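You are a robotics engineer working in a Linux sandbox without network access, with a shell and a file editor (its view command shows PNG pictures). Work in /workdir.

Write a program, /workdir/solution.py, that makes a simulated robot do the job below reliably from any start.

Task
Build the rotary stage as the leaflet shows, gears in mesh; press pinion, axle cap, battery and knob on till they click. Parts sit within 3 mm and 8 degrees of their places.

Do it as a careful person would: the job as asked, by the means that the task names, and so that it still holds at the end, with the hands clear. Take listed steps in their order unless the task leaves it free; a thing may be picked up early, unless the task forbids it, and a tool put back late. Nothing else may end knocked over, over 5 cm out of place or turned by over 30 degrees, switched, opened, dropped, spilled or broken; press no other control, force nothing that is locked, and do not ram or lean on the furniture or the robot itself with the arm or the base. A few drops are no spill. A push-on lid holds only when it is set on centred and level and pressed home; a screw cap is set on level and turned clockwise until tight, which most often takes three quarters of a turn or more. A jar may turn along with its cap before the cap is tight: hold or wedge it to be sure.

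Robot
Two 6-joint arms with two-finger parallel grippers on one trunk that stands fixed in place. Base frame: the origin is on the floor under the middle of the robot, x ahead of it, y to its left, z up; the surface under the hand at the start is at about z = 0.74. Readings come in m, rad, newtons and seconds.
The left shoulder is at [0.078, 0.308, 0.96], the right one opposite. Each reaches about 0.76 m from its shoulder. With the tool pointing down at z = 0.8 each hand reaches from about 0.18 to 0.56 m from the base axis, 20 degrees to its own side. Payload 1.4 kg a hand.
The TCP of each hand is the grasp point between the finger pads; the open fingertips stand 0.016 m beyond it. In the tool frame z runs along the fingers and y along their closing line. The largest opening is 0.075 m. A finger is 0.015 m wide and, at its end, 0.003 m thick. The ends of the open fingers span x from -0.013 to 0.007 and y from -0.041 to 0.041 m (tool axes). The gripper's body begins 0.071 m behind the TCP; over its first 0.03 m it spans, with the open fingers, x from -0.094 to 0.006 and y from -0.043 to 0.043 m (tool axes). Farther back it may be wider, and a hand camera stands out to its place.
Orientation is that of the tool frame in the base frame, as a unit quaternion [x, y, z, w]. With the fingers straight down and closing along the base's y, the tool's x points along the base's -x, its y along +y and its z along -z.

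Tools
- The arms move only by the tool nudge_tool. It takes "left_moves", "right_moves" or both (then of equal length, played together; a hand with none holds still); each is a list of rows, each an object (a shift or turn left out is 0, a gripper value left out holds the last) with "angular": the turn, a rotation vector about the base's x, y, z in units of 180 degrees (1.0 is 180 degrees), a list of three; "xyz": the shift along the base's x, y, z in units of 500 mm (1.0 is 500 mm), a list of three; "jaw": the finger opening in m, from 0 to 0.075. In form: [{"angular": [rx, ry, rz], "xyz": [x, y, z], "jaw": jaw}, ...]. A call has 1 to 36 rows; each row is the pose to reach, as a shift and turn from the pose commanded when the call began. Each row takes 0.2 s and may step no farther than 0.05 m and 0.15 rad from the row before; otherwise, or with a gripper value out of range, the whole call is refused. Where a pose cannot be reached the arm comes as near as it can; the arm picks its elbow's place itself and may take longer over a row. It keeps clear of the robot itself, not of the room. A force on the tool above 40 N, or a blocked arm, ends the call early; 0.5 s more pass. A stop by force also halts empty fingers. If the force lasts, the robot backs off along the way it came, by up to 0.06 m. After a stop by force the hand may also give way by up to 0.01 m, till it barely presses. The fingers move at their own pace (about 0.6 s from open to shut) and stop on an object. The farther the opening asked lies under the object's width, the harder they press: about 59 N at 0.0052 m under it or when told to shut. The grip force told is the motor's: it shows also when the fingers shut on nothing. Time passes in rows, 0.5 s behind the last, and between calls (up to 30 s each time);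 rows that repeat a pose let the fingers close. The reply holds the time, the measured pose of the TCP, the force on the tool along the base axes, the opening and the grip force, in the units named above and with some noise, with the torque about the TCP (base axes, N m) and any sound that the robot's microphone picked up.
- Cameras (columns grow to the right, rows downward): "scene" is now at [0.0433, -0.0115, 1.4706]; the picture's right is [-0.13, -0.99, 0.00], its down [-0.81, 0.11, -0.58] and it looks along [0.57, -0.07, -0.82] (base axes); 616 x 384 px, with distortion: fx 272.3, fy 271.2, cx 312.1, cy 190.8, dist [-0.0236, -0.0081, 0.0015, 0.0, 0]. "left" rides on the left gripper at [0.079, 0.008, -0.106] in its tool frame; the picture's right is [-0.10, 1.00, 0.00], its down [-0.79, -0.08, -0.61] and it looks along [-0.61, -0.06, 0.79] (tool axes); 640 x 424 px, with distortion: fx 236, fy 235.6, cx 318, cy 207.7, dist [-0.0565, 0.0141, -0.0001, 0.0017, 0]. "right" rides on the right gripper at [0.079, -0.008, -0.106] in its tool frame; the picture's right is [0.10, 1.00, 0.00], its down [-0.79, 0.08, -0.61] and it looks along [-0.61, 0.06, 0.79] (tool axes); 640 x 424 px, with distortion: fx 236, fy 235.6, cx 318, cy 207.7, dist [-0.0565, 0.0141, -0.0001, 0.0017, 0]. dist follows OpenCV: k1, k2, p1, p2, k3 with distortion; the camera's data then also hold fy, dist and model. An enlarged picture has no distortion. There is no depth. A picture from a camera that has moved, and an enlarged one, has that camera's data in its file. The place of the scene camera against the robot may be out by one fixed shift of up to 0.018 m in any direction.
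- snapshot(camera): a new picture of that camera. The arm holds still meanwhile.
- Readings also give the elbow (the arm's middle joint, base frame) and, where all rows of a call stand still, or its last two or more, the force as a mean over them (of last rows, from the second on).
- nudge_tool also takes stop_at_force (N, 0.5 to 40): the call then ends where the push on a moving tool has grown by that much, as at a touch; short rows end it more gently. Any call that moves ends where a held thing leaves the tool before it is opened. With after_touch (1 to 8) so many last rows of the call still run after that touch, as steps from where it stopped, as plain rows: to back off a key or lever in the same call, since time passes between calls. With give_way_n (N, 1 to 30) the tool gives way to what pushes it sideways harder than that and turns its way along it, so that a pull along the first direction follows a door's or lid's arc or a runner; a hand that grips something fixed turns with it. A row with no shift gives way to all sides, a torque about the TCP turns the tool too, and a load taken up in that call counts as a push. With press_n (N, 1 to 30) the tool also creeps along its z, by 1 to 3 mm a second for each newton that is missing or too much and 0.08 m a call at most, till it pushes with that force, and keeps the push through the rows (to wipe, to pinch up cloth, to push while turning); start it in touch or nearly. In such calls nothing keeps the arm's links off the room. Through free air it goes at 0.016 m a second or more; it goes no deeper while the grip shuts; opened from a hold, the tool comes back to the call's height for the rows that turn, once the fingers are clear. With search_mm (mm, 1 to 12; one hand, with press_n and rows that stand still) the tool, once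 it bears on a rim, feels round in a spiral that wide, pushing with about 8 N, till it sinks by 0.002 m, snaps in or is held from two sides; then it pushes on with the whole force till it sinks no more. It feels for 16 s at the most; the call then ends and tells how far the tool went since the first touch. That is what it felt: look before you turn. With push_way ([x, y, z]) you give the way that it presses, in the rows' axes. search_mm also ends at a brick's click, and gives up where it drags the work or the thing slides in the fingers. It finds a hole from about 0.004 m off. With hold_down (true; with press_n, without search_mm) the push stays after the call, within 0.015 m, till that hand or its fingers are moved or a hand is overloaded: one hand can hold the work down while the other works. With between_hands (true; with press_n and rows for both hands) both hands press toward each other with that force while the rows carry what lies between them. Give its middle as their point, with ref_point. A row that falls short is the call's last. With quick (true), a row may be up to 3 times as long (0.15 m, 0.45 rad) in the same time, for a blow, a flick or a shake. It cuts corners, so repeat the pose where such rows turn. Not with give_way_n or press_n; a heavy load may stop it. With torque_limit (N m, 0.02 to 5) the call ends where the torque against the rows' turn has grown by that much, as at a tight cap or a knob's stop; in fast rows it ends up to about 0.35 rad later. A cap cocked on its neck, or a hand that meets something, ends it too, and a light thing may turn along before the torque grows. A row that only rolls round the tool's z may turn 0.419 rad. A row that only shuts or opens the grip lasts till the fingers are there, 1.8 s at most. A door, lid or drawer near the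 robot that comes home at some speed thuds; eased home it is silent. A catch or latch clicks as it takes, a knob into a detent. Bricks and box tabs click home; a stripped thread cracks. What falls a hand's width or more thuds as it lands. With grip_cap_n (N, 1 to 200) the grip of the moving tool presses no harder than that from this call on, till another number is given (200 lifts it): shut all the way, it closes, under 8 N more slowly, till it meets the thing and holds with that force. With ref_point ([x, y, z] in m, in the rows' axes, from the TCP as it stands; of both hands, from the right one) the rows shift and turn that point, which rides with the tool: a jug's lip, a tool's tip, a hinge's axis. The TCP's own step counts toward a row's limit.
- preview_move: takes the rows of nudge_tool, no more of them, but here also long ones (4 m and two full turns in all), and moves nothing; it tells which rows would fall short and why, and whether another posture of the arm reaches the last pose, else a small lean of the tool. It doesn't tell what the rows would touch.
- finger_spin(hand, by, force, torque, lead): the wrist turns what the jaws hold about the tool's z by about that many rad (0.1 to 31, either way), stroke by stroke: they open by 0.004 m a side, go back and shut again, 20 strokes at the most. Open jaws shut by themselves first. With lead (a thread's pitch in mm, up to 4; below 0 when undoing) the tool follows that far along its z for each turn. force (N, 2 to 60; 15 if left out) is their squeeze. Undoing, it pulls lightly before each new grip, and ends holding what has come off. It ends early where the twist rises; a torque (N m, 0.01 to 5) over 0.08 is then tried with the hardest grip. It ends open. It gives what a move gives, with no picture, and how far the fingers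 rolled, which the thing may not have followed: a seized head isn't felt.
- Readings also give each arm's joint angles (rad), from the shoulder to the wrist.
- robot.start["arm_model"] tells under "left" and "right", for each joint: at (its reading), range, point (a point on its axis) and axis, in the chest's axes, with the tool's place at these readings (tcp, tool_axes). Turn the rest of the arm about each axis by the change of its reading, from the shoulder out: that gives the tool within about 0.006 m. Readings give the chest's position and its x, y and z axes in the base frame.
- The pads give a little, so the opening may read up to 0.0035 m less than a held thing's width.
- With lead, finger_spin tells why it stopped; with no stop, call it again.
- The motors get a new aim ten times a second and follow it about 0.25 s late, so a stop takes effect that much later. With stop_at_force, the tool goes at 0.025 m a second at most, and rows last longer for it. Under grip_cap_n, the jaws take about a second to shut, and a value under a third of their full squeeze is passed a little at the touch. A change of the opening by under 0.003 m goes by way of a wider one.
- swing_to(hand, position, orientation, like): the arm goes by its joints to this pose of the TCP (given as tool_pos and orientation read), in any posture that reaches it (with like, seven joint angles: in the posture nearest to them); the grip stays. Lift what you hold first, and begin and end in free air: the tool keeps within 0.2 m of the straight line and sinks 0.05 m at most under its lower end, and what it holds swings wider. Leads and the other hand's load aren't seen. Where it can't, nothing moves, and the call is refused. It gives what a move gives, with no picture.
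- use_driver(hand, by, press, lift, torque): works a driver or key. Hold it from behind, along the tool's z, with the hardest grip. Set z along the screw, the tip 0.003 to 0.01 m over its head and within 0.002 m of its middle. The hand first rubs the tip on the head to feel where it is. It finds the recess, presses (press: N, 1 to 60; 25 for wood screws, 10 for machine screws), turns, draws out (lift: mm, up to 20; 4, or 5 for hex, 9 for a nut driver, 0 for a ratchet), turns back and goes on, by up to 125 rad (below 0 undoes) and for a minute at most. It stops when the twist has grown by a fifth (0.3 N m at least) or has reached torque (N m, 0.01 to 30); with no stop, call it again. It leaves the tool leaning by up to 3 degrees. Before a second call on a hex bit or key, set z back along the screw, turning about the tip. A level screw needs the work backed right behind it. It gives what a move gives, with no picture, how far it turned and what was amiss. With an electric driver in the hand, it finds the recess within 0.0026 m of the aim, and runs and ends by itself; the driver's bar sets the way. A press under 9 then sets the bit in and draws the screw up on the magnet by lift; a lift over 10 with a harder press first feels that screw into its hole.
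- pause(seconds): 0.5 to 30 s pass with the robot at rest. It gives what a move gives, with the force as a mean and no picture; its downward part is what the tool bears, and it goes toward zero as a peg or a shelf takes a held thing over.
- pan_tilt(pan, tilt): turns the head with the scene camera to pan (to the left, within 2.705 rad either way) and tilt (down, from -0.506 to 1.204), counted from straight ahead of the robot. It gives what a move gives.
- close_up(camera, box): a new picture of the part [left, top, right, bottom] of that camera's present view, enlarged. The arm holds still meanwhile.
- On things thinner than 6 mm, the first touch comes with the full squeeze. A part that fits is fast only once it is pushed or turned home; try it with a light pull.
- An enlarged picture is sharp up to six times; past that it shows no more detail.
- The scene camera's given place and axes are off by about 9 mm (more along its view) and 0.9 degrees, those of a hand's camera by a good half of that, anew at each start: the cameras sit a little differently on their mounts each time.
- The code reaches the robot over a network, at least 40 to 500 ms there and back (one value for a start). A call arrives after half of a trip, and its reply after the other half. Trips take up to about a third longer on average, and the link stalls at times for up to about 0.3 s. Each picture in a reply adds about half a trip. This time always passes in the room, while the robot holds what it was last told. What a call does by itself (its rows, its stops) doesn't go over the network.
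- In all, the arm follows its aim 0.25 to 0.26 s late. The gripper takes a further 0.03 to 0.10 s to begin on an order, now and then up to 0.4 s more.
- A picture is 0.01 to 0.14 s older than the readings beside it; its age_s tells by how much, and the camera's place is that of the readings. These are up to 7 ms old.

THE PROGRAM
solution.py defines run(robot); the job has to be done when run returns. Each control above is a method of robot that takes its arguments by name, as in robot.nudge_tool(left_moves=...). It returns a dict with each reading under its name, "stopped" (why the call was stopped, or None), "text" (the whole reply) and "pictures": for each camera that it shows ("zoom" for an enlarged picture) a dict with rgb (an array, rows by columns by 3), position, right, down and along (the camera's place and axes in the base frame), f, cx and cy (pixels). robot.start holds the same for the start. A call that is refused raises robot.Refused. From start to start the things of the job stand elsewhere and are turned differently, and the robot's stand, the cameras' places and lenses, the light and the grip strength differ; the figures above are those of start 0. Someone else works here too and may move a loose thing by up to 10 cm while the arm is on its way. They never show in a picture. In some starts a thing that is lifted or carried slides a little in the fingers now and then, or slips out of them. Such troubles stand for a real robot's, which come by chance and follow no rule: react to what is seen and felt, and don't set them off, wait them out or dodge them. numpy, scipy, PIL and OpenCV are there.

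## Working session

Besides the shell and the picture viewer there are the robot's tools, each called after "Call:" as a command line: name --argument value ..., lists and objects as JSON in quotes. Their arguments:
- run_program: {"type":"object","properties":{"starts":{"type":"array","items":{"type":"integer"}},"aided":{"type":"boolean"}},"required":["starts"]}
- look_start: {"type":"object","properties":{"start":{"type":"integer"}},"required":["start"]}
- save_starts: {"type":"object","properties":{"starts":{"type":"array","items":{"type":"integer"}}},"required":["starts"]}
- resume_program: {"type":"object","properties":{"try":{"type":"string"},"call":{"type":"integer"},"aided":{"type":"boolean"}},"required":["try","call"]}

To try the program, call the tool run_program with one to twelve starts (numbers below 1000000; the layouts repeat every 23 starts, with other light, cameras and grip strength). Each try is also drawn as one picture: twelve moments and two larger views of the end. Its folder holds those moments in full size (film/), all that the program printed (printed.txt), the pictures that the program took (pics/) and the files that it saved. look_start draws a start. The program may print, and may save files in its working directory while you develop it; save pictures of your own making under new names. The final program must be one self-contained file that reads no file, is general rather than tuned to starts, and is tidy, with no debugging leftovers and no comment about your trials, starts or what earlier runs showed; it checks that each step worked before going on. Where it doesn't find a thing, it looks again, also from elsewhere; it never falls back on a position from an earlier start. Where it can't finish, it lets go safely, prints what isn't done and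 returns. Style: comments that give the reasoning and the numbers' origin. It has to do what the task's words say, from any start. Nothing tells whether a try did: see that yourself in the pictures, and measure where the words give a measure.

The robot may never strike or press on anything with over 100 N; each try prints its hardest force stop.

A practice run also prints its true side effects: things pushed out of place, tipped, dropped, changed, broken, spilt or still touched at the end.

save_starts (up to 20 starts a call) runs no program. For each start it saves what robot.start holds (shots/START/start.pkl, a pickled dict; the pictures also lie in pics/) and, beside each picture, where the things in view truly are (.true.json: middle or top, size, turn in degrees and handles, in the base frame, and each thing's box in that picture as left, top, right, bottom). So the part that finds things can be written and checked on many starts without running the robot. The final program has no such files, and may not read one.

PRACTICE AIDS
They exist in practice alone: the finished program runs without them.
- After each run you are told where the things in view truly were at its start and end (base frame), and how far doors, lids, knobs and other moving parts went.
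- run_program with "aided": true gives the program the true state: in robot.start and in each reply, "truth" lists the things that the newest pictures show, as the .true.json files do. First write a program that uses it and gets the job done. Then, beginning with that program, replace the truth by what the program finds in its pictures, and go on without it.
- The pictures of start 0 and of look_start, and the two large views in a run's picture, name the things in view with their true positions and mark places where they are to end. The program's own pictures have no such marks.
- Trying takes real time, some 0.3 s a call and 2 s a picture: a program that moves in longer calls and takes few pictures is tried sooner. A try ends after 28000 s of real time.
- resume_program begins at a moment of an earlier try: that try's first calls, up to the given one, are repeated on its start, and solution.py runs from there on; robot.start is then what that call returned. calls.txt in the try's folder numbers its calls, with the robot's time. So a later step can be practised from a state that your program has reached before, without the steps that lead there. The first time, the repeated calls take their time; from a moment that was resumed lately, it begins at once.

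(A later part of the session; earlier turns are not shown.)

```bash
cd /workdir && cat src/f_scene.py
```

```text
# ---------------------------------------------------------------- finding things on the table

HUES = {"red": (-20, 12), "orange": (12, 30), "yellow": (30, 70), "green": (90, 170), "blue": (205, 250)}


def silhouette(view, solids, frame):
    mask = np.zeros(view.size[::-1], np.uint8)
    for solid in solids:
        pixels = view.pixels(carry(inverse(view.camera) @ frame, solid.corners))
        cv2.fillConvexPoly(mask, cv2.convexHull(np.round(16 * np.clip(pixels, -4e3, 4e3)).astype(np.int32)), 1, shift=4)
    return mask


def summits(image, least, apart):
    """The pixels at which an image is higher than least and than all within some distance."""
    return np.argwhere((image > least) & (image == cv2.dilate(image, np.ones((2 * int(apart) + 1,) * 2))))[:, ::-1]


class Paints:
    """Which pixels of a view have which of the kit's colours, and which have changed since a view before.

    The grey table serves as white.
    """

    def __init__(self, view, before=None):
        self.view = view
        table = np.stack([*np.meshgrid(*np.linspace(NEAR, FAR, 60).T), np.full((60, 60), TABLE)], -1)
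        pixels = view.pixels(carry(inverse(view.camera), table[np.abs(table[..., :2]).max(-1) > 110]))
        pixels = pixels[view.holds(pixels, 0)]
        grey = np.median(view.colours(pixels[None])[0] if len(pixels) else view.rgb[0], 0)
        hue, depth, light = cv2.split(cv2.cvtColor(view.rgb / np.maximum(grey, 1), cv2.COLOR_RGB2HSV))
        self.masks = {name: (np.abs(wrap(hue - (low + high) / 2)) < (high - low) / 2) * np.clip(depth / 0.15 - 1.5, 0, 1)
                      for name, (low, high) in HUES.items()}
        # Black plastic is under 0.7 as light as the table, shadows mostly over it. Print is up to 6 mm high.
        self.scale = view.f / np.linalg.norm(self.on_plane(view.size / 2, 0) - view.camera[:3, 3])
        dark = ((depth < 0.4) * np.clip((0.72 - light) / 0.16, 0, 1)).astype(np.float32)
        gap = np.ones((2 * round(3 * self.scale) + 1,) * 2)
        self.masks[DARK] = cv2.morphologyEx(dark, cv2.MORPH_CLOSE, gap)
        self.changed = np.zeros_like(dark)
        if before is not None and np.array_equal(before.camera, view.camera):
            # Grain and soft shadows change a pixel by under 6 %.
            ratio = np.log((cv2.GaussianBlur(view.rgb, (0, 0), 1) + 10) / (cv2.GaussianBlur(before.rgb, (0, 0), 1) + 10))
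            self.changed = cv2.morphologyEx(np.clip(np.abs(ratio - np.median(ratio)).max(-1) / 0.06 - 1, 0, 1), cv2.MORPH_CLOSE, gap)

    def free(self, things):
        mask = np.ones(self.view.size[::-1], np.float32)
        for solids, frame in things:
            mask[cv2.dilate(silhouette(self.view, solids, frame), np.ones((3, 3))) > 0] = 0
        return mask

    def changes(self, kind, things):
        """Yields (score, pose) for each changed patch that could be a fallen part of this kind.

        That finds one which lies on top of another part, and a motor that hides its collar.
        """
        mask = self.changed * self.free(thing for thing in things if thing[0] is kind.solids)
        mask = mask * (1 if kind.name == "motor" else self.masks[kind.paint]) > 0.5
        # Where it lay and where it lies may run together, so each thick spot counts.
        size = kind.size * self.scale
        thickness = cv2.GaussianBlur(cv2.distanceTransform(mask.astype(np.uint8), cv2.DIST_L2, 5), (0, 0), size / 4)
        for pixel in summits(thickness, 1.5 * self.scale, size / 2):
            middle = self.on_plane(pixel, kind.level + kind.middle[2])
            if on_table(middle):
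                yield 0.6, pose(middle - kind.middle)

    def matches(self, kind, postures, things):
        """Yields (score, pose) wherever one of the postures fills its silhouette and no more with the
        kind's paint. The silhouettes of the things already known count neither for nor against.
        """
        view, free = self.view, self.free(things)
        mask = (self.masks[kind.paint] * free).astype(np.float32)
        corners = np.vstack([solid.corners for solid in kind.painted])
        middle, size = corners.mean(0), self.scale * np.sqrt(np.prod(np.sort(np.ptp(corners, axis=0))[1:]))
        blobs = cv2.GaussianBlur(mask, (0, 0), size / 4) - cv2.GaussianBlur(mask, (0, 0), size / 2)
        for pixel, posture in itertools.product(summits(blobs, 0.06, size / 4), postures):
            inner = carry(posture, middle)
            frame = pose(self.on_plane(pixel, inner[2]) - inner) @ posture
            if not on_table(frame[:3, 3]):
                continue
            inside = silhouette(view, kind.painted, frame)
            ring = cv2.dilate(inside, np.ones((2 * int(3 * self.scale) + 3,) * 2))
            x, y, width, height = cv2.boundingRect(ring)
            reach = int(max(width, height) / 3)
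            box = np.s_[y:y + height + 2 * reach, x:x + width + 2 * reach]
            if min(x, y) == 0 or np.any((x + width, y + height) >= view.size):
                continue

            def share(shape):
                shape = shape[y:y + height, x:x + width].astype(np.float32)
                painted, counted = (cv2.matchTemplate(np.pad(image, reach)[box], shape, cv2.TM_CCORR) for image in (mask, free))
                return painted / (0.75 * counted + 0.25 * shape.sum())

            _, score, _, best = cv2.minMaxLoc(share(inside) - share(ring - inside))
            yield score, pose(self.on_plane(pixel + best - reach, inner[2]) - inner) @ posture

    def on_plane(self, pixel, height):
        return in_line(self.view.camera, carry(self.view.camera, self.view.rays(pixel)), height)


def around(view, things, place):
    """What may hide a place from a view, in the camera's frame."""
    return view.blind + [(solids, inverse(view.camera) @ frame) for solids, frame in [(BASE, np.eye(4)), *things]
                         if np.linalg.norm(frame[:2, 3] - place[:2]) < 200]


def marked(view, kind, frame, others):
    """1 if a part's mark shows where it should, -1 if that face is blank, 0 if it is out of sight."""
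    if kind.mark is None:
        return 0
    local = inverse(view.camera) @ frame
    points = carry(local, kind.mark)
    if abs(unit(local[:3, 3]) @ local[:3, 2]) < 0.25 or hidden(points, [(kind.solids[:1], local), *others]).mean() > 0.3:
        return 0
    # Beyond an even slope of its shading, a blank face varies by under 10 % and a marked one by over 25 %.
    light, plane = view.colours(view.pixels(points)[None], 0.7)[0].max(-1), np.c_[kind.mark[:, :2], np.ones(len(points))]
    rest = light - plane @ np.linalg.lstsq(plane, light, rcond=None)[0]
    DEV['mark'] = np.ptp(np.percentile(rest, (5, 95))) / np.percentile(light, 95)  #DBG
    return 1 if np.ptp(np.percentile(rest, (5, 95))) > 0.2 * np.percentile(light, 95) else -1


def fit_part(view, kind, frames, others, reach, mark=0.0, free=False):
    """The best fit of a part within reach (mm) of any of the poses, as (score, pose).

    The score is the share of its outline that is found, give or take mark for its mark. The part
    slides and turns on what it lies on; if free, it may also lean on something or lie on top of it.
    """
    back, results = inverse(view.camera), [(0.0, frames[0])]
    height, tilt = (10, 12) if free else (view.height_doubt, 0.4)
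    yaw = 15 if len(frames) > 1 else 1.5  # a single pose is one whose turn is known
    weights = doubt((30, 30, height), (tilt, tilt, yaw if kind.period or 5 < lean(frames[0]) < 175 else 0.1), back[:3, :3])
    # Sliding a large part near the camera changes its size in the picture, by 4 mm at most between trials.
    away = frames[0][:3, 3] - view.camera[:3, 3]
    count = int(kind.size * reach / np.linalg.norm(away) / 4)
    trials = [back @ pose(unit(away * (1, 1, 0)) * reach * k / (count + 1)) @ frame for frame in frames for k in range(-count, count + 1)]
    reaches = [wide for wide in (8, 5) if wide < min(reach, kind.size / 8)] + [3, 2, 1.2, 0.7]
    for slid, trial in sweep(view, kind.solids, trials, reach, others, 1.5, keep=4):
        was = carry(view.camera @ trial, kind.middle)
        middle = view.likeliest(carry(view.camera @ slid, kind.middle), was, np.r_[[reach / (count + 1)] * 2, view.height_doubt])
        prior = back @ pose(middle - was) @ view.camera @ trial
        fit = Fit([view], kind.solids, prior, weights, carry(back, middle), reaches, others, step=1.0)
        if fit.found > 20:
            frame = view.camera @ fit.frame
            results.append((fit.share + (mark and fit.share > 0.65 and mark * marked(view, kind, frame, others)), frame))
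    return max(results, key=by_score)


def turns_of(kind, frame, span):
    """The pose in all turns about the upright that look different, within a span of degrees."""
    span = min(span, kind.period if abs(frame[2, 2]) > 0.9 else 360)
    return [turned(frame, UP * yaw, carry(frame, kind.middle))
            for yaw in (np.arange(-span / 2, span / 2, min(9, span / 6)) if span else [0])]


def levels(kind, camera, point, things=()):
    """The heights of what a part may be lying on that a camera sees in line with a point."""
    found = [TABLE] if np.abs(in_line(camera, point, TABLE + kind.middle[2])[:2]).max() > 95 else []
    for (solid, *_), frame in [(BASE, np.eye(4)), *things]:
        place = carry(inverse(frame), in_line(camera, point, frame[2, 3] + solid.z1 + kind.middle[2]) - kind.middle)
        if solid.radius > 20 and lean(frame) < 3 and solid.distance(place[None])[0] < 8:
            found.append(frame[2, 3] + solid.z1)
    return [kind.level, *(level + HUB for level in [kind.level, *found])] if kind.name == "platter" else found or [0.0]


def gaps(points, things):
    """How far each point is from the base or the nearest of the things."""
    return np.min([solid.distance(carry(inverse(frame), points))
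                   for solids, frame in [(BASE, np.eye(4)), *things] for solid in solids], 0)


def fit_standing(view, kind, frame, level, things, reach):
    """Like fit_part, for an upright part on a level. At the wrong level, its size draws the fit off that."""
    middle = carry(frame, kind.middle)
    frame = pose(in_line(view.camera, middle, level + kind.middle[2]) - middle) @ frame
    # The battery's paint has already told its turn.
    score, found = fit_part(view, kind, turns_of(kind, frame, 36 if kind.name == "battery" else 180), around(view, things, middle), reach)
    return score - abs(found[2, 3] - level) / 50, found


def fit_fallen(view, kind, frame, things, reach):
    """Like fit_part, for a part near a pose that may have come to rest in any way at all.

    One picture tells little of depth, so the likelier cases get a lead: a part that fell onto its seat over
    one that lies flat, and that over one that leans. In a tie, the pose given holds, or the one with the top up. A part can't lie
    within another thing, nor lean where there is nothing to lean on.
    """
    middle, skin = carry(frame, kind.middle), kind.corners[::1 + len(kind.corners) // 60]
    others, core = around(view, things, middle), np.linspace(skin, kind.middle, 9)[2:7].reshape(-1, 3)
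    heights = levels(kind, view.camera, middle, things)
    if kind.paint == DARK and max(heights) > 0:
        kind = kind.in_shade()

    def moved(posture):
        inner = carry(posture, kind.middle)
        return pose(in_line(view.camera, middle, inner[2]) - inner) @ posture

    def sunk(frame):
        return np.mean(gaps(carry(frame, core), things) == 0)

    def lying(frames, lead=0.0):
        score, found = fit_part(view, kind, frames, others, reach, mark=0.2)
        return score + lead - 0.3 * (sunk(found) > 0.01), found

    def leaning(frame, pivot):
        tilts = [(0, 0), *itertools.product((12, 24, 36), range(0, 360, 30))]
        frames = [turned(frame, tilt * toward(way), carry(frame, pivot)) for tilt, way in tilts]
        score, found = fit_part(view, kind, frames, others, 5, mark=0.2, free=True)
        return score - 0.1 - min(0.2, sunk(found)), found

    results = [lying(turns_of(kind, frame, 36), 0.03)]
    for rest, level in itertools.product(kind.rests, heights):
        results.append(lying([moved(upright(0, 0, level, yaw) @ rest) for yaw in kind.yaws(rest, 12)]))
    askew = [leaning(found, kind.middle) for _, found in sorted(results, key=by_score)[-2:] if gaps(carry(found, skin), things).min() < 5]
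    results += askew + [leaning(flipped(found, kind.middle), kind.middle) for score, found in askew if score > 0.6]
    for name, seat in STEPS:
        if name == kind.name and np.linalg.norm((moved(seat) - seat)[:3, 3]) < reach + 8:
            score, found = fit_part(view, kind, turns_of(kind, seat, 36), others, 4, mark=0.2)
            results += [(score + 0.1 * (score > 0.7 and np.linalg.norm((found - seat)[:2, 3]) < 3), found), leaning(seat, -5 * UP)]
    note("   postures", [(round(float(score), 2), round(lean(found))) for score, found in results])  #DBG
    return max(results, key=lambda result: result[0] + 0.04 * (lean(result[1]) < 45))


def settled(kind, frame):
    """A pose that is within 4 degrees of a posture of rest is laid exactly in it."""
    turn = min((levelling(frame[:3, :3] @ rest[2, :3]) for rest in kind.rests), key=np.linalg.norm)
    return turned(frame, turn, carry(frame, kind.middle)) if np.linalg.norm(turn) < 4 else frame


def spot(kind, paints, things, look=None, least=0.6):
    """The pose of a part of this kind that is not among the things, or None.

    Its paint shows where to look; of those places, the one at which its edges fit best is taken. The
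    part is taken to stand as it was laid out, unless there is a means to look at each place closely.
    """
    postures = [upright(0, 0, kind.level, yaw) @ rest for rest in kind.rests[:None if look else 1]
                for yaw in (kind.yaws(rest, 30 if look else 15) if kind.name == "battery" or 30 < lean(rest) < 150 else [0])]
    matches = [(*match, paint.view) for paint in paints for match in paint.matches(kind, postures, things)]
    if look:
        # Shadows and print have their paint too, but they were there before.
        changes = [(*match, paint.view) for paint in paints for match in paint.changes(kind, things)]
        matches = changes + [(fill - 0.2 * all(np.linalg.norm((frame - other)[:2, 3]) > 2 * kind.size for _, other, _ in changes),
                              frame, view) for fill, frame, view in matches]
    tried, best = [], (1.0 if look else 1.15, None)
    for fill, frame, view in sorted(matches, key=by_score, reverse=True):
        middle, reach = carry(frame, kind.middle), 4 + kind.size / 4
        if fill < (0.25 if look else 0.35) or fill + 0.9 < best[0] or len(tried) > 5:
            break
        if all(np.linalg.norm(middle - other) > max(12, kind.size / 2) for other in tried):
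            tried.append(middle)
            if look:
                view = look(middle, kind.size + 2 * reach)
                score, frame = fit_fallen(view, kind, frame, things, reach)
            else:
                score, frame = max((fit_standing(view, kind, frame, level, things, reach)
                                    for level in levels(kind, view.camera, middle)), key=by_score)
            if score > least and fill + score > best[0]:
                best = fill + score, settled(kind, frame)
    return best[1]


class Head:
    """The scene camera. Its pose is taken from the base, so what it finds comes out in the base's frame."""

    def __init__(self, link):
        self.link, self.camera, self.robot_frame = link, None, None

    def look(self, points, margin):
        view = self.link.picture("scene", self.camera, np.atleast_2d(points), margin)
        view.camera, view.height_doubt = self.camera, 0.7
        return view

    def bright_squares(self, view):
        """Guesses at the base's pose in the robot's frame: 200 mm squares that are lighter on all sides."""
        grid, guesses = np.arange(-130, 131) * 5.0, []
        for yaw in range(0, 90, 5):
            plane = upright(500, 0, BENCH - TABLE, yaw)
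            points = carry(plane, np.stack([*np.meshgrid(grid, grid), np.zeros((len(grid),) * 2)], -1))
            pixels = view.pixels(carry(inverse(view.camera), points))
            light = np.log(view.colours(pixels).min(-1) + 10) * view.holds(pixels, 0)
            # Strips 160 x 15 mm, centred 10 mm within and 15 mm beyond each side.
            sides = [np.roll(strip, 18 * way, axis) - np.roll(strip, 23 * way, axis) for way in (1, -1)
                     for axis, strip in enumerate((cv2.blur(light, (33, 3)), cv2.blur(light, (3, 33))))]
            score = np.min(sides, 0) * (np.hypot(points[..., 0] - 500, points[..., 1]) < 480)
            best = np.unravel_index(score.argmax(), score.shape)
            guesses.append((score[best], upright(*points[best], yaw)))
        guesses.sort(key=lambda guess: -guess[0])
        return [frame for k, (_, frame) in enumerate(guesses)
                if all(np.linalg.norm(frame[:3, 3] - other[:3, 3]) > 60 for _, other in guesses[:k])][:6]

    def find_base(self, things):
        """Finds the base, turning the head if need be, and from it the poses of camera and robot."""
        if self.camera is not None:
            prior = inverse(self.camera)
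            fit = Fit([self.look(np.zeros(3), 135)], BASE, prior, doubt(1, 0.2), prior[:3, 3], (2, 1.5),
                      [(solids, prior @ frame) for solids, frame in things])
            if fit.share > 0.7 and np.linalg.norm(fit.frame[:3, 3] - prior[:3, 3]) < 1.5:
                return
        pan, tilt = self.link.reply["head pan, tilt"]
        for look in ((pan, tilt), (0.0, 1.0), (0.5, 0.9), (-0.5, 0.9)):
            if look != (pan, tilt):
                self.link.act("pan_tilt", pan=look[0], tilt=look[1])
            whole = self.link.enlarge("scene", np.zeros(2), math.inf)
            for guess in self.bright_squares(whole):
                view = self.link.picture("scene", whole.camera, guess[None, :3, 3], 135)
                fits = []
                for quarter in range(0, 360, 90):
                    prior = inverse(view.camera) @ guess @ upright(0, 0, 0, quarter)
                    others = [(solids, prior @ frame) for solids, frame in things]
                    begin, _ = sweep(view, BASE, [prior @ upright(0, 0, 0, yaw) for yaw in (-4, -2, 0, 2, 4)], 15, others)[0]
                    weights = doubt(20, (1.5, 1.5, 5), prior[:3, :3])
                    fits.append(Fit([view], BASE, prior, weights, prior[:3, 3], (6, 4, 2, 1.5), others, begin))
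                fit = max(fits, key=lambda fit: fit.share)
                note("base", [round(float(fit.share), 2) for fit in fits])  #DBG
                if fit.share > 0.65:
                    base = view.camera @ fit.frame
                    self.camera = inverse(fit.frame)
                    self.robot_frame = inverse(upright(*base[:3, 3], heading(base[:3, 0])))
                    return
        raise Trouble("the base is nowhere to be seen")

    def tiles(self):
        """Four pictures that together show this job's stretch of the table."""
        size = (FAR - NEAR) / 2
        return [self.look([(*xy, TABLE) for xy in oblong(*size, at)], 45) for at in oblong(*size, (NEAR + FAR) / 2)]
```

```bash
cd /workdir && cat src/g_task.py | head -c 29000
```

```text
# ---------------------------------------------------------------- the job

SQUEEZE = 8.0  # asking for this much under a part's width gives the full grip
TRIES = 14  # for each part; setting a fallen battery upright alone takes three, a long push as many

# Large parts are sought first, so that small ones of the same colour aren't seen in them.
SEARCH_ORDER = ("platter", "gear", "battery", "idler", "pinion", "post", "post", "post", "knob", "bush", "cap", "motor")
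MATES = {"idler": "pinion", "gear": "idler"}


def above(part, grip, gap):
    """The tool's pose straight over a grip, with the fingertips that far above the part."""
    tool = part.frame @ grip
    return raised(tool, part.top + gap - carry(tool, TIP)[2])


def on_seat(part, seat):
    """Whether a part that the head has found sits on a seat. From there, 1.8 mm aside looks like 2.5 mm up."""
    off = inverse(seat) @ part.frame
    square = part.kind.period != 180 or abs(wrap(heading(off[:3, 0]), 180)) < 6
    return square and lean(off) < 4 and np.linalg.norm(off[:3, 3]) < 1.8


class Job:
    def __init__(self, robot):
        self.link = Link(robot)
        self.head, self.hands = Head(self.link), [Hand(self.link, side) for side in SHOULDERS]
        self.parts, self.taught, self.parked, self.robot_frame = [], set(), set(), None
        self.block = None  # on which the platter was laid out
        self.tried = []  # (hand, tool pose) wherever the present step went wrong or needed yet another grip
        self.before = None  # the head's pictures from before the present kind of part was handled
        self.unsure = set()  # the kinds of which a part may no longer stand as it was laid out

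    def things(self, but=None):
        return [(part.kind.solids, part.frame) for part in self.parts if part is not but]

    def loose(self, name):
        return [part for part in self.parts if part.kind.name == name and not part.seated]

    # Getting about

    def cruise(self, hand, goal):
        """A height of the TCP at which camera and load pass 20 mm over everything, at either end.

        A load is given 9 mm more, for it may slide in the fingers. Unseen parts are taken to be lower
        than the base's highest pin.
        """
        points = gripper_points(40)
        if hand.part:
            points = np.vstack([points, carry(hand.held, hand.part.kind.corners)])
        lowest = min((points @ tool[2, :3]).min() for tool in (hand.tool, goal)) - 9 * bool(hand.part) - hand.dangle
        return max(*(solid.z1 for solid in BASE), *(part.top for part in self.parts if part is not hand.part)) + 20 - lowest

    def travel(self, hand, goal, jaw=None):
        for other in self.hands:
            if other is not hand:
                self.park(other)
        self.parked.discard(hand)
        hand.travel(goal, self.cruise(hand, goal), jaw)

    def park(self, hand):
        """Swings a hand out to its own side, high up, out of the other's way and the head's view."""
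        if hand not in self.parked:
            outward = 55 if hand.side == "left" else -55
            goal = hand.shoulder @ pose(290 * toward(outward) + 40 * UP, tool_turn(outward, 10))
            hand.travel(goal, self.cruise(hand, goal))
            self.parked.add(hand)

    def teach(self, hand):
        """Shows a hand the base from four postures, from which it learns how its joints are off."""
        bearing, sightings = heading(-hand.shoulder[:3, 3]), 0
        for yaw, tilt, height, before in ((0, 15, 170, 60), (45, 30, 130, 40), (-10, 45, 130, 120), (-45, 0, 130, 10)):
            goal = pose(UP * height - before * toward(bearing + yaw), tool_turn(bearing + yaw, tilt))
            self.travel(hand, hand.within_reach(goal, 35), jaw=75)
            if not yaw:
                hand.find_fingers()
            sightings += hand.find_base(hand.look([(*xy, 0) for xy in oblong(200, 200)], 25), self.parts, np.zeros(3))
        note(hand.side, "taught", sightings, hand.state[:18], "mount", hand.mount[:3, 3] - hand.given_mount[:3, 3])  #DBG
        if sightings < 2:
            raise Trouble(f"the {hand.side} camera doesn't find the base")
        self.taught.add(hand)

    # Finding

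    def survey(self):
        """Finds the base and every loose part anew, since someone may have moved them."""
        for hand in self.hands:
            self.park(hand)
        self.head.find_base(self.things())
        if self.robot_frame is None or np.linalg.norm((self.head.robot_frame - self.robot_frame)[:2, 3]) > 10:
            self.robot_frame, self.taught = self.head.robot_frame, set()
            for hand in self.hands:
                hand.stand(self.robot_frame)
        self.parts = [part for part in self.parts if part.seated]
        tiles = self.head.tiles()
        self.before = self.before or tiles
        self.search([Paints(*views) for views in zip(tiles, self.before)], self.head.look)
        for hand in self.hands:
            if hand not in self.taught:
                self.teach(hand)

    def search(self, paints, look, least=0.6):
        """Seeks all parts that are not yet known. look gives a closer picture, least the share of edges to be found."""
        wanted = list(SEARCH_ORDER)
        for part in self.parts:
            wanted.remove(part.kind.name)
        for name in wanted:
            frame = None if name in self.unsure else spot(KINDS[name], paints, self.things())
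            if frame is None:
                self.unsure.add(name)
                frame = spot(KINDS[name], paints, self.things(), look, least)
            if frame is not None:
                self.parts.append(Part(KINDS[name], frame))
            else:  #DBG
                note("  not found:", name)  #DBG
        survey_note(self)  #DBG

    def scout(self, name):
        """Looks over the table with the hands' cameras for a part that the head doesn't see."""
        for hand, aside in itertools.product(self.hands, (0, 35, -35)):
            if sum(part.kind.name == name for part in self.parts) == SEARCH_ORDER.count(name):
                return
            bearing = heading(-hand.shoulder[:3, 3]) + aside
            place = (hand.shoulder[:3, 3] + 500 * toward(bearing)) * (1, 1, 0) + 150 * UP
            self.travel(hand, hand.within_reach(pose(place, tool_turn(bearing, 10)), 30), jaw=75)
            # From so near, clutter has enough edges to fit two thirds of a small outline.
            self.search([Paints(hand.look(carry(hand.tool, TIP), 500))], hand.look, least=0.72)
        if not self.loose(name):
            raise Trouble(f"the {name} is nowhere to be seen")

    def locate(self, hand, part, reach, fallen=False):
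        """Finds a part anew with the hand's camera, within reach (mm) of where it was thought to be."""
        kind = part.kind
        view = hand.look(part.middle, kind.size + reach + 4)
        if fallen:
            score, found = fit_fallen(view, kind, part.frame, self.things(part), reach)
        else:
            trials, others = turns_of(kind, part.frame, 36 * (reach > 10)), around(view, self.things(part), part.middle)
            score, found = fit_part(view, kind, trials, others, reach)
            if score < 0.85 and kind.paint == DARK:
                score, found = max((score + 0.05, found), fit_part(view, kind.in_shade(), trials, others, reach), key=by_score)
        note("  locate", kind.name, f"{score:.2f}", "moved", carry(found, kind.middle) - part.middle, "yaw", round(heading(found[:3, 0]), 1), "lean", round(lean(found)))  #DBG
        if score < 0.55:
            raise Trouble(f"the {hand.side} camera doesn't show the {kind.name} where it was")
        part.frame = settled(kind, found)

    # Picking

    def plan(self, part, seat):
        things = [(BASE, np.eye(4)), (DECK, self.robot_frame), *self.things(part)]
        if part.kind.name == "platter":
            if self.block is None or part.frame[2, 3] > TABLE + BLOCK - 4:
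                self.block = [Solid(circle(64, part.middle[:2]), TABLE, TABLE + BLOCK)]  # it is 90 mm square
            things.append((self.block, np.eye(4)))
        DEV.setdefault('plans', []).append((DEV['n'], part.kind.name, seat, [(h.shoulder, h.state.copy()) for h in self.hands], [(p.kind.name, p.frame, p is part) for p in self.parts], self.robot_frame, [(h.side, t) for h, t in self.tried]))  #DBG
        for room in (PICK_ROOM, RELEASE_ROOM):  # in a tight spot the fingers have to do with less
            move, part.frame = min(((Planner(self.hands, part.kind, frame, things, self.tried, room).first_move(seat), frame)
                                    for frame in part.readings), key=lambda choice: choice[0].cost)
            if move.cost < IMPOSSIBLE:
                break
        return move

    def hover(self, part, move, fallen=False):
        """Brings the hand over a part for a move, and finds the part from there."""
        if move.cost >= IMPOSSIBLE:
            raise Trouble(f"no hand can get at the {part.kind.name}")
        hand = move.hand
        note(part.kind.name, hand.side, f"tilt {180 - lean(part.frame @ move.grip):.0f} width {move.width} cost {move.cost:.1f} goal", *((move.goal[:3, 3], "lean", round(lean(move.goal))) if move.width else (move.goal, "grip", move.grip[:3,3])), "angles", hand.angles_for(part.frame @ move.grip))  #DBG
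        self.travel(hand, hand.within_reach(above(part, move.grip, 30)), move.opening and move.opening + 10)
        self.locate(hand, part, 25, fallen)

    def approach(self, part, seat, move):
        """Hovers over a part. The move is planned anew if it may have fallen, or proves too far out for it."""
        if part.kind.name in self.unsure:
            middle = part.middle
            self.hover(part, move, fallen=True)
            # The hand tells best how it lies; where it lies among the other things, the head tells better.
            heights = np.array(levels(part.kind, self.head.camera, middle, self.things(part)))
            afloat = min(carry(part.frame, part.kind.corners)[:, 2].min() - heights, key=abs)
            middle = in_line(self.head.camera, middle, part.middle[2] - afloat * (afloat < 8))
            part.frame = pose(middle - part.middle) @ part.frame
            move = self.plan(part, seat)
        self.hover(part, move)
        if move.hand.angles_for(part.frame @ move.grip)[2] < LEAST_BEND + 5:
            move = self.plan(part, seat)
            self.hover(part, move)
        return move

    def close_in(self, hand, part, grip, jaw, height_slack=2.0):
        """Steers the fingers to a grip by the hand's pictures of the part.

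        They may be off most along their closing line, since the pads centre the part. Joints with
        friction don't follow very small corrections, so more is let pass each time.
        """
        hand.move(*(hand.within_reach(above(part, grip, gap)) for gap in (18, 6)), jaw=jaw)
        self.locate(hand, part, 7)
        for slack in (1, 1.2, 1.6):
            goal = part.frame @ grip
            if hand.lower_to(goal):
                raise Trouble(f"the fingers met something on their way to the {part.kind.name}")
            self.locate(hand, part, 7)
            miss = (part.frame @ grip - hand.tool)[:3, 3] @ spin(UP * heading(goal[:3, 1]))
            note("  miss", miss, "push", hand.push)  #DBG
            if np.all(np.abs(miss) < slack * np.array([3.2, 2.4, height_slack])):
                return
        raise Trouble(f"the {hand.side} arm falls short of the {part.kind.name}")

    def pick(self, part, move):
        hand = move.hand
        self.close_in(hand, part, move.grip, move.opening)
        hand.set_jaw(move.width - SQUEEZE)
        # The pads push the part to their middle and square it with themselves.
        held, meant, middle = inverse(hand.tool) @ part.frame, inverse(move.grip), part.kind.middle
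        turn = spin(spin_of(held[:3, :3] @ meant[:3, :3].T) * (0, 1, 0)) @ meant[:3, :3]
        place = np.where((1, 0, 1), carry(held, middle), carry(meant, middle))
        hand.part, hand.held, hand.width = part, pose(place - turn @ middle, turn), move.width
        note("  gripped", round(hand.opening, 1), hand.told("finger_force"))  #DBG
        hand.check_grip()
        hand.shift(25 * UP, stride=10)
        hand.check_grip()

    def pick_by_rim(self, part, move):
        """Slides the fingers over the platter's rim. As it is lifted, it swings into line with the pads."""
        hand = move.hand
        self.close_in(hand, part, move.grip @ pose(-30 * UP), move.opening, height_slack=2.5)
        hand.move(part.frame @ move.grip, stride=8)
        note("  at rim", hand.told("ft_force"), (hand.tool - part.frame @ move.grip)[:3, 3])  #DBG
        hand.set_jaw(0)
        note("  gripped", round(hand.opening, 1), hand.told("ft_force"))  #DBG
        hand.part, hand.held, hand.width = part, inverse(move.grip), part.kind.height
        # Its far half bears on the block meanwhile, so the rim has to rise on an arc or the block is drawn along.
        goal = part.frame @ move.grip
        hand.move(*(pose(rise * UP + out * toward(heading(goal[:3, 2]))) @ goal for rise, out in ((35, 6), (hand.dangle, 20))), stride=8)
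        note("  lifted", round(hand.opening, 1), hand.told("ft_force"))  #DBG
        hand.check_grip()

    def drag(self, part, move):
        """Pushes a part nearer with the shut fingers, going on for the 6 to 10 mm by which they fall behind."""
        hand, way, length = move.hand, unit(move.goal), np.linalg.norm(move.goal)
        if part.kind.name == "gear":
            self.close_in(hand, part, raised(move.grip, 10), 0, height_slack=5)
            goal = pose((length + 10) * way) @ hand.tool
            hand.touch_down()
            goal[2, 3] = hand.tool[2, 3]
            hand.move(hand.tool, goal, stride=4, press_n=4, push_way=[0, 0, -1])
        else:
            # A round part soon rolls off the fingers, so it only gets a short stroke.
            self.close_in(hand, part, move.grip, 0, height_slack=4)
            length = length if part.kind.name == "battery" else min(length, 45)
            hand.move(pose((length + 6) * way) @ part.frame @ move.grip, stride=5)
        note("  dragged", hand.told("ft_force"))  #DBG
        hand.shift(UP * (30 + 3 * max(0, hand.push)), stride=10)

    # Fitting

    def sight(self, hand, seat, learn):
        """The held part's pose in the base's frame, and whether a picture bears it out."""
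        hand.check_grip()
        if hand.part.kind.name == "platter":
            return self.sight_from_head(hand)
        view = hand.look([seat[:3, 3], seat[:3, 3] * (1, 1, 0)], 85)
        seen = hand.find_base(view, self.parts, seat[:3, 3], learn)
        return view.camera @ inverse(hand.eye()) @ hand.held, seen

    def sight_from_head(self, hand):
        """The platter hides the base from the hand that holds it, so the head looks in its place."""
        tool, solids = hand.tool, hand.part.kind.solids
        view = self.head.look((tool @ hand.held)[:3, 3], 110)
        back = inverse(view.camera)
        prior, others = back @ tool @ hand.held, [(ARM_END, back @ tool)]
        weights = doubt((6, 6, 1.5), (0.3, 0.3, 1), back[:3, :3])
        for begin, _ in sweep(view, solids, [prior], 10, others, 1.5):
            fit = Fit([view], solids, prior, weights, prior[:3, 3], (3, 2, 1.2), others, begin, 1.0)
            note("  head", round(fit.share, 2), fit.found, (view.camera @ fit.frame - tool @ hand.held)[:3, 3])  #DBG
            if fit.share > 0.5 and fit.found > 150:
                hand.state[hand.LOCAL][3:] += (view.camera @ fit.frame - tool @ hand.held)[:3, 3]
        return hand.tool @ hand.held, True

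    def in_mesh(self, kind, seat):
        """A gear's seat, turned by as much as its mate stands off the leaflet's turn, the other way."""
        if kind.name not in MATES:
            return seat
        mate = next(part for part in self.parts if part.kind.name == MATES[kind.name])
        off = wrap(heading(mate.frame[:3, 0]) - heading(dict(STEPS)[mate.kind.name][:3, 0]), mate.kind.period)
        note("  mate off", round(off, 1))  #DBG
        return seat @ upright(0, 0, 0, -off * kind.period / mate.kind.period)

    def insert(self, hand, seat):
        """Lines the part up over its seat and lowers it. Tells whether it went all the way."""
        kind = hand.part.kind

        def aim(height):
            return raised(seat, height) @ inverse(hand.held)

        def off(learn=False):
            now, seen = self.sight(hand, seat, learn)
            note("  at", now[:3, 3] - seat[:3, 3], "turn", spin_of(now[:3, :3] @ seat[:3, :3].T), "F", hand.told("ft_force"), "w", round(hand.opening, 1), "" if seen else "UNSEEN", extra(self.link.reply))  #DBG
            truth_note(self, hand.part, now)  #DBG
            return now[:3, 3] - seat[:3, 3], seen

        if not off(learn=True)[1]:
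            raise Trouble(f"the {hand.side} camera doesn't find the base")
        for gap, enough in ((9, 1.4), (3.5, 1.4), (3.5, 2.2), (3.5, 2.2)):
            if hand.lower_to(aim(kind.entry + gap)):
                return False
            miss, _ = off(learn=hand.push < 4)
            if miss[2] < kind.entry + 7 and np.linalg.norm(miss[:2]) < enough:
                break
        # The arm yields about 1 mm a newton, so a part that lands on the rim bears on it only lightly.
        hand.move(aim(kind.entry - 3.5), stride=3)
        radii = [0, 2.5, 3, 4, 4.5]
        for _ in range(14):
            if self.link.clicked:
                return True
            miss, _ = off()
            # On the rim, the wrist's yielding may take it 7 mm off. Lower down, it has gone beside its seat.
            if np.linalg.norm(miss[:2]) > (9 if miss[2] > kind.entry - 1 else 6) or hand.push > 25:
                break
            if miss[2] < (4 if kind.clicks else 2.2):
                return np.linalg.norm(miss[:2]) < 3.5
            if hand.push < 2.5:
                hand.shift(-UP * (miss[2] + 4 if miss[2] < kind.entry - 2 else 3), stride=4, stop_at_force=12)
            elif radii:
                self.feel(hand, miss, radii.pop(0))
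            else:
                break
        return False

    def feel(self, hand, miss, radius):
        """Slides a part that is caught toward its seat and round it, pushing with about 4 N.

        A harder push would swing the wrist and take the part farther off. Teeth and corners are
        also turned a little to and fro.
        """
        kind, tool = hand.part.kind, hand.tool
        middle, foot = np.r_[-miss[:2], 0.7 * (hand.push - 4)], (tool @ hand.held)[:3, 3]
        twist = kind.period / 4 if kind.name in MATES else 2 * (kind.period == 180)
        ring = [pose(middle + radius * toward(angle)) @ turned(tool, UP * twist * toward(angle)[1], foot)
                for angle in range(0, 361, 36) if radius]
        hand.move(pose(middle) @ tool, *ring, pose(middle) @ tool, stride=3)

    def press(self, hand):
        """Presses down, a few newtons more each time, till the part clicks or the push is 30 N."""
        for _ in range(9):
            if self.link.clicked or hand.push > 30 or hand.shift(-4 * UP, stride=2):
                break
            note("  press", hand.told("ft_force"), extra(self.link.reply))  #DBG
        hand.ease()

    def tamp(self, hand, part):
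        """Presses a part home with the shut fingertips on its top, which can't cock it as a grip may."""
        hand.shift(carry(part.frame, UP * (part.kind.height + 10)) - carry(hand.tool, SHUT_TIP), stride=8, jaw=0)
        hand.touch_down()
        self.press(hand)
        note("  tamped", self.link.clicked, carry(hand.tool, SHUT_TIP) - carry(part.frame, UP * part.kind.height))  #DBG
        hand.shift(25 * UP, stride=10)
        hand.set_jaw(part.kind.grips[0][1] + PICK_ROOM)

    def fit(self, move):
        """Fits the part in hand. A gear whose teeth land on its mate's is tried in other turns."""
        hand, part, self.link.clicked = move.hand, move.hand.part, False
        kind, goal = part.kind, self.in_mesh(part.kind, move.goal)
        for share in (0, 0.2, -0.2, 0.4, -0.4):
            seat = goal @ upright(0, 0, 0, share * kind.period * (kind.name in MATES))
            over = hand.within_reach(raised(seat, kind.entry + 22) @ inverse(hand.held))
            if share:
                hand.shift(UP * (over[2, 3] - hand.tool[2, 3] + hand.push), stride=8)
                hand.move(over, stride=8)
            else:
                self.travel(hand, over)
            hand.see_load()
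            if self.insert(hand, seat) or self.link.clicked:
                break
        else:
            raise Trouble(f"the {kind.name} doesn't go into its seat")
        if kind.clicks:
            self.press(hand)
        self.let_go(hand, seat, RELEASE_ROOM)
        self.check_seat(hand, part)

    def check_seat(self, hand, part):
        """Makes sure that a part sits on its seat, and presses it home if it has yet to click."""
        kind, off = part.kind, self.inspect(hand, part)
        for _ in range(2):
            if kind.clicks and not self.link.clicked and off < 8:
                self.tamp(hand, part)
                off = self.inspect(hand, part)
        # A part that has clicked is fast. Without the click it has to be seen right down on its seat.
        if off > (0.6 if kind.clicks else 2.6) and not (kind.clicks and self.link.clicked):
            raise Trouble(f"the {kind.name} doesn't sit on its seat")
        part.seated = True

    def adopt(self, part, seat):
        """Takes as fitted a part that has slipped onto its seat, or that the hand's camera didn't make out there."""
        place = upright(*seat[:3, 3], heading(part.frame[:3, 0]))
        if part.kind.clicks and not self.link.clicked:
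            move = self.plan(part, seat)
            self.hover(part, move)
            part.frame = place
            self.check_seat(move.hand, part)
        part.frame, part.seated = place, True

    def let_go(self, hand, frame, room):
        hand.ease()
        part, hand.part = hand.part, None
        part.frame = frame
        hand.set_jaw(hand.width + room)
        hand.shift(UP * (part.top + 14 - carry(hand.tool, TIP)[2]), stride=10)

    def inspect(self, hand, part):
        """Gives how far a part just let go of is off its seat, and notes how the gears are turned."""
        seat, off = part.frame, math.inf
        if part.kind.name == "platter":
            self.park(hand)
            view = self.head.look(seat[:3, 3], 110)
        else:
            view = hand.look([seat[:3, 3], seat[:3, 3] * (1, 1, 0)], 85)
            hand.find_base(view, self.parts, seat[:3, 3])
        back = inverse(view.camera)
        for other in self.parts:
            if other is part or (other.seated and other.kind.name in MATES.values()):
                # The seat holds it sideways, so where the picture shows it tells its height.
                kind, prior, others = other.kind, back @ other.frame, around(view, self.things(other), other.middle)
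                weights = doubt((0.25, 0.25, 6), (0.7, 0.7, 8 if kind.period else 0.1), back[:3, :3])
                fit = max((Fit([view], kind.solids, prior, weights, prior[:3, 3], (2.5, 1.5, 0.8), others, back @ begin, 1.0)
                           for begin in turns_of(kind, other.frame, 36 * (kind.period < 180))), key=lambda fit: fit.share)
                found = view.camera @ fit.frame
                note("  inspect", other.kind.name, f"{fit.share:.2f}", fit.found, found[:3, 3] - other.frame[:3, 3], spin_of(found[:3, :3] @ other.frame[:3, :3].T))  #DBG
                truth_note(self, other, other.frame)  #DBG
                if other is part and fit.share > 0.5:
                    # Seen from straight above, its height is vague; but it can't be lower than its seat.
                    off = math.hypot(*(found - seat)[:2, 3], max(0, (found - seat)[2, 3]))
                if fit.share > 0.7 and fit.found > 60:
                    other.frame = upright(*other.frame[:3, 3], heading(found[:3, 0]))
        return off

    def set_down(self, hand, goal):
        """Puts the part in hand down; by feel alone, if the camera doesn't show how it is held."""
        self.travel(hand, hand.within_reach(raised(goal, 25 + hand.dangle) @ inverse(hand.held)))
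        if hand.dangle:
            return self.lay_down(hand, goal @ inverse(hand.held))
        try:
            hand.see_load()
            hand.move(raised(goal, 8) @ inverse(hand.held), stride=8)
        except Trouble:
            hand.check_grip()
        hand.touch_down()
        self.let_go(hand, goal, PICK_ROOM)

    def lay_down(self, hand, tool):
        """Rests the hanging platter's far edge on the table, and lets it down on the open lower finger."""
        note("  carried", round(hand.opening, 1), hand.told("ft_force"))  #DBG
        hand.check_grip()
        hand.move(raised(tool, 55), stride=8)
        note("  lowered", round(hand.opening, 1), hand.told("ft_force"))  #DBG
        hand.part = None
        hand.set_jaw(RIM_SPAN + PICK_ROOM)
        hand.move(tool, stride=8)
        note("  laid", round(hand.opening, 1), hand.told("ft_force"))  #DBG
        hand.move(tool @ pose(-60 * UP), stride=8)

    def empty_hands(self):
        """Puts a part that is still held back where it came from, and tells whether there was one."""
        for hand in self.hands:
            try:
                if hand.part:
                    hand.check_grip()
                    self.set_down(hand, hand.part.frame)
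                    return True
            except Trouble:
                hand.part = None
                hand.set_jaw(max(hand.opening, hand.width) + RELEASE_ROOM)
        return False

    def step(self, name, seat):
        """Brings one part to its seat, by way of a drag or a new grip on the table if need be."""
        self.tried, self.link.clicked, doubts = [], False, 0
        if not any(part.seated and part.kind.name == name for part in self.parts):
            self.before = None
        for attempt in range(TRIES):
            try:
                self.survey()
                self.scout(name)
                # What seems to sit on the seat but twice fails to click there is taken out and fitted anew.
                for part in self.loose(name):
                    if on_seat(part, seat) and doubts < 2:
                        doubts += 1
                        note("ADOPT", name, (part.frame - seat)[:3, 3])  #DBG
                        return self.adopt(part, seat)
                # A post that has fallen onto the base goes first, before the others hem it in.
                move, part = min(((self.plan(part, seat), part) for part in self.loose(name)),
                                 key=lambda choice: choice[0].cost - 3 * LAST_RESORT * (np.abs(choice[1].middle[:2]).max() < 100))
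                move = self.approach(part, seat, move)
                if not move.width:
                    self.drag(part, move)
                    continue
                if move.width == RIM_SPAN:
                    self.pick_by_rim(part, move)
                else:
                    self.pick(part, move)
                if move.to_seat:
                    return self.fit(move)
                self.set_down(move.hand, move.goal)
                self.tried += [(move.hand, move.goal @ move.grip)] * bool(attempt)
            except Trouble as trouble:
                print(f"{trouble}; looking again")
                note("TROUBLE", trouble, extra(self.link.reply))  #DBG
                self.tried += [(hand, hand.tool) for hand in self.hands if hand not in self.parked]
                if not self.empty_hands():
                    self.unsure.add(name)
        raise Trouble(f"gave up on the {name}")


def run(robot):
    robot = spy(robot)  #DBG
    job, done = Job(robot), 0
    try:
        for name, seat in STEPS:
            job.step(name, seat)
            done += 1
    except Trouble as trouble:
        print(f"{trouble}. Not fitted: {', '.join(name for name, _ in STEPS[done:])}")
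    else:
        print("The rotary stage is built.")
    for hand in job.hands:
        try:
            job.park(hand)
        except Trouble as trouble:
            print(trouble)
```

```bash
cd /workdir && cat src/g_task.py | tail -c +29001
```

```text
(no output)
```

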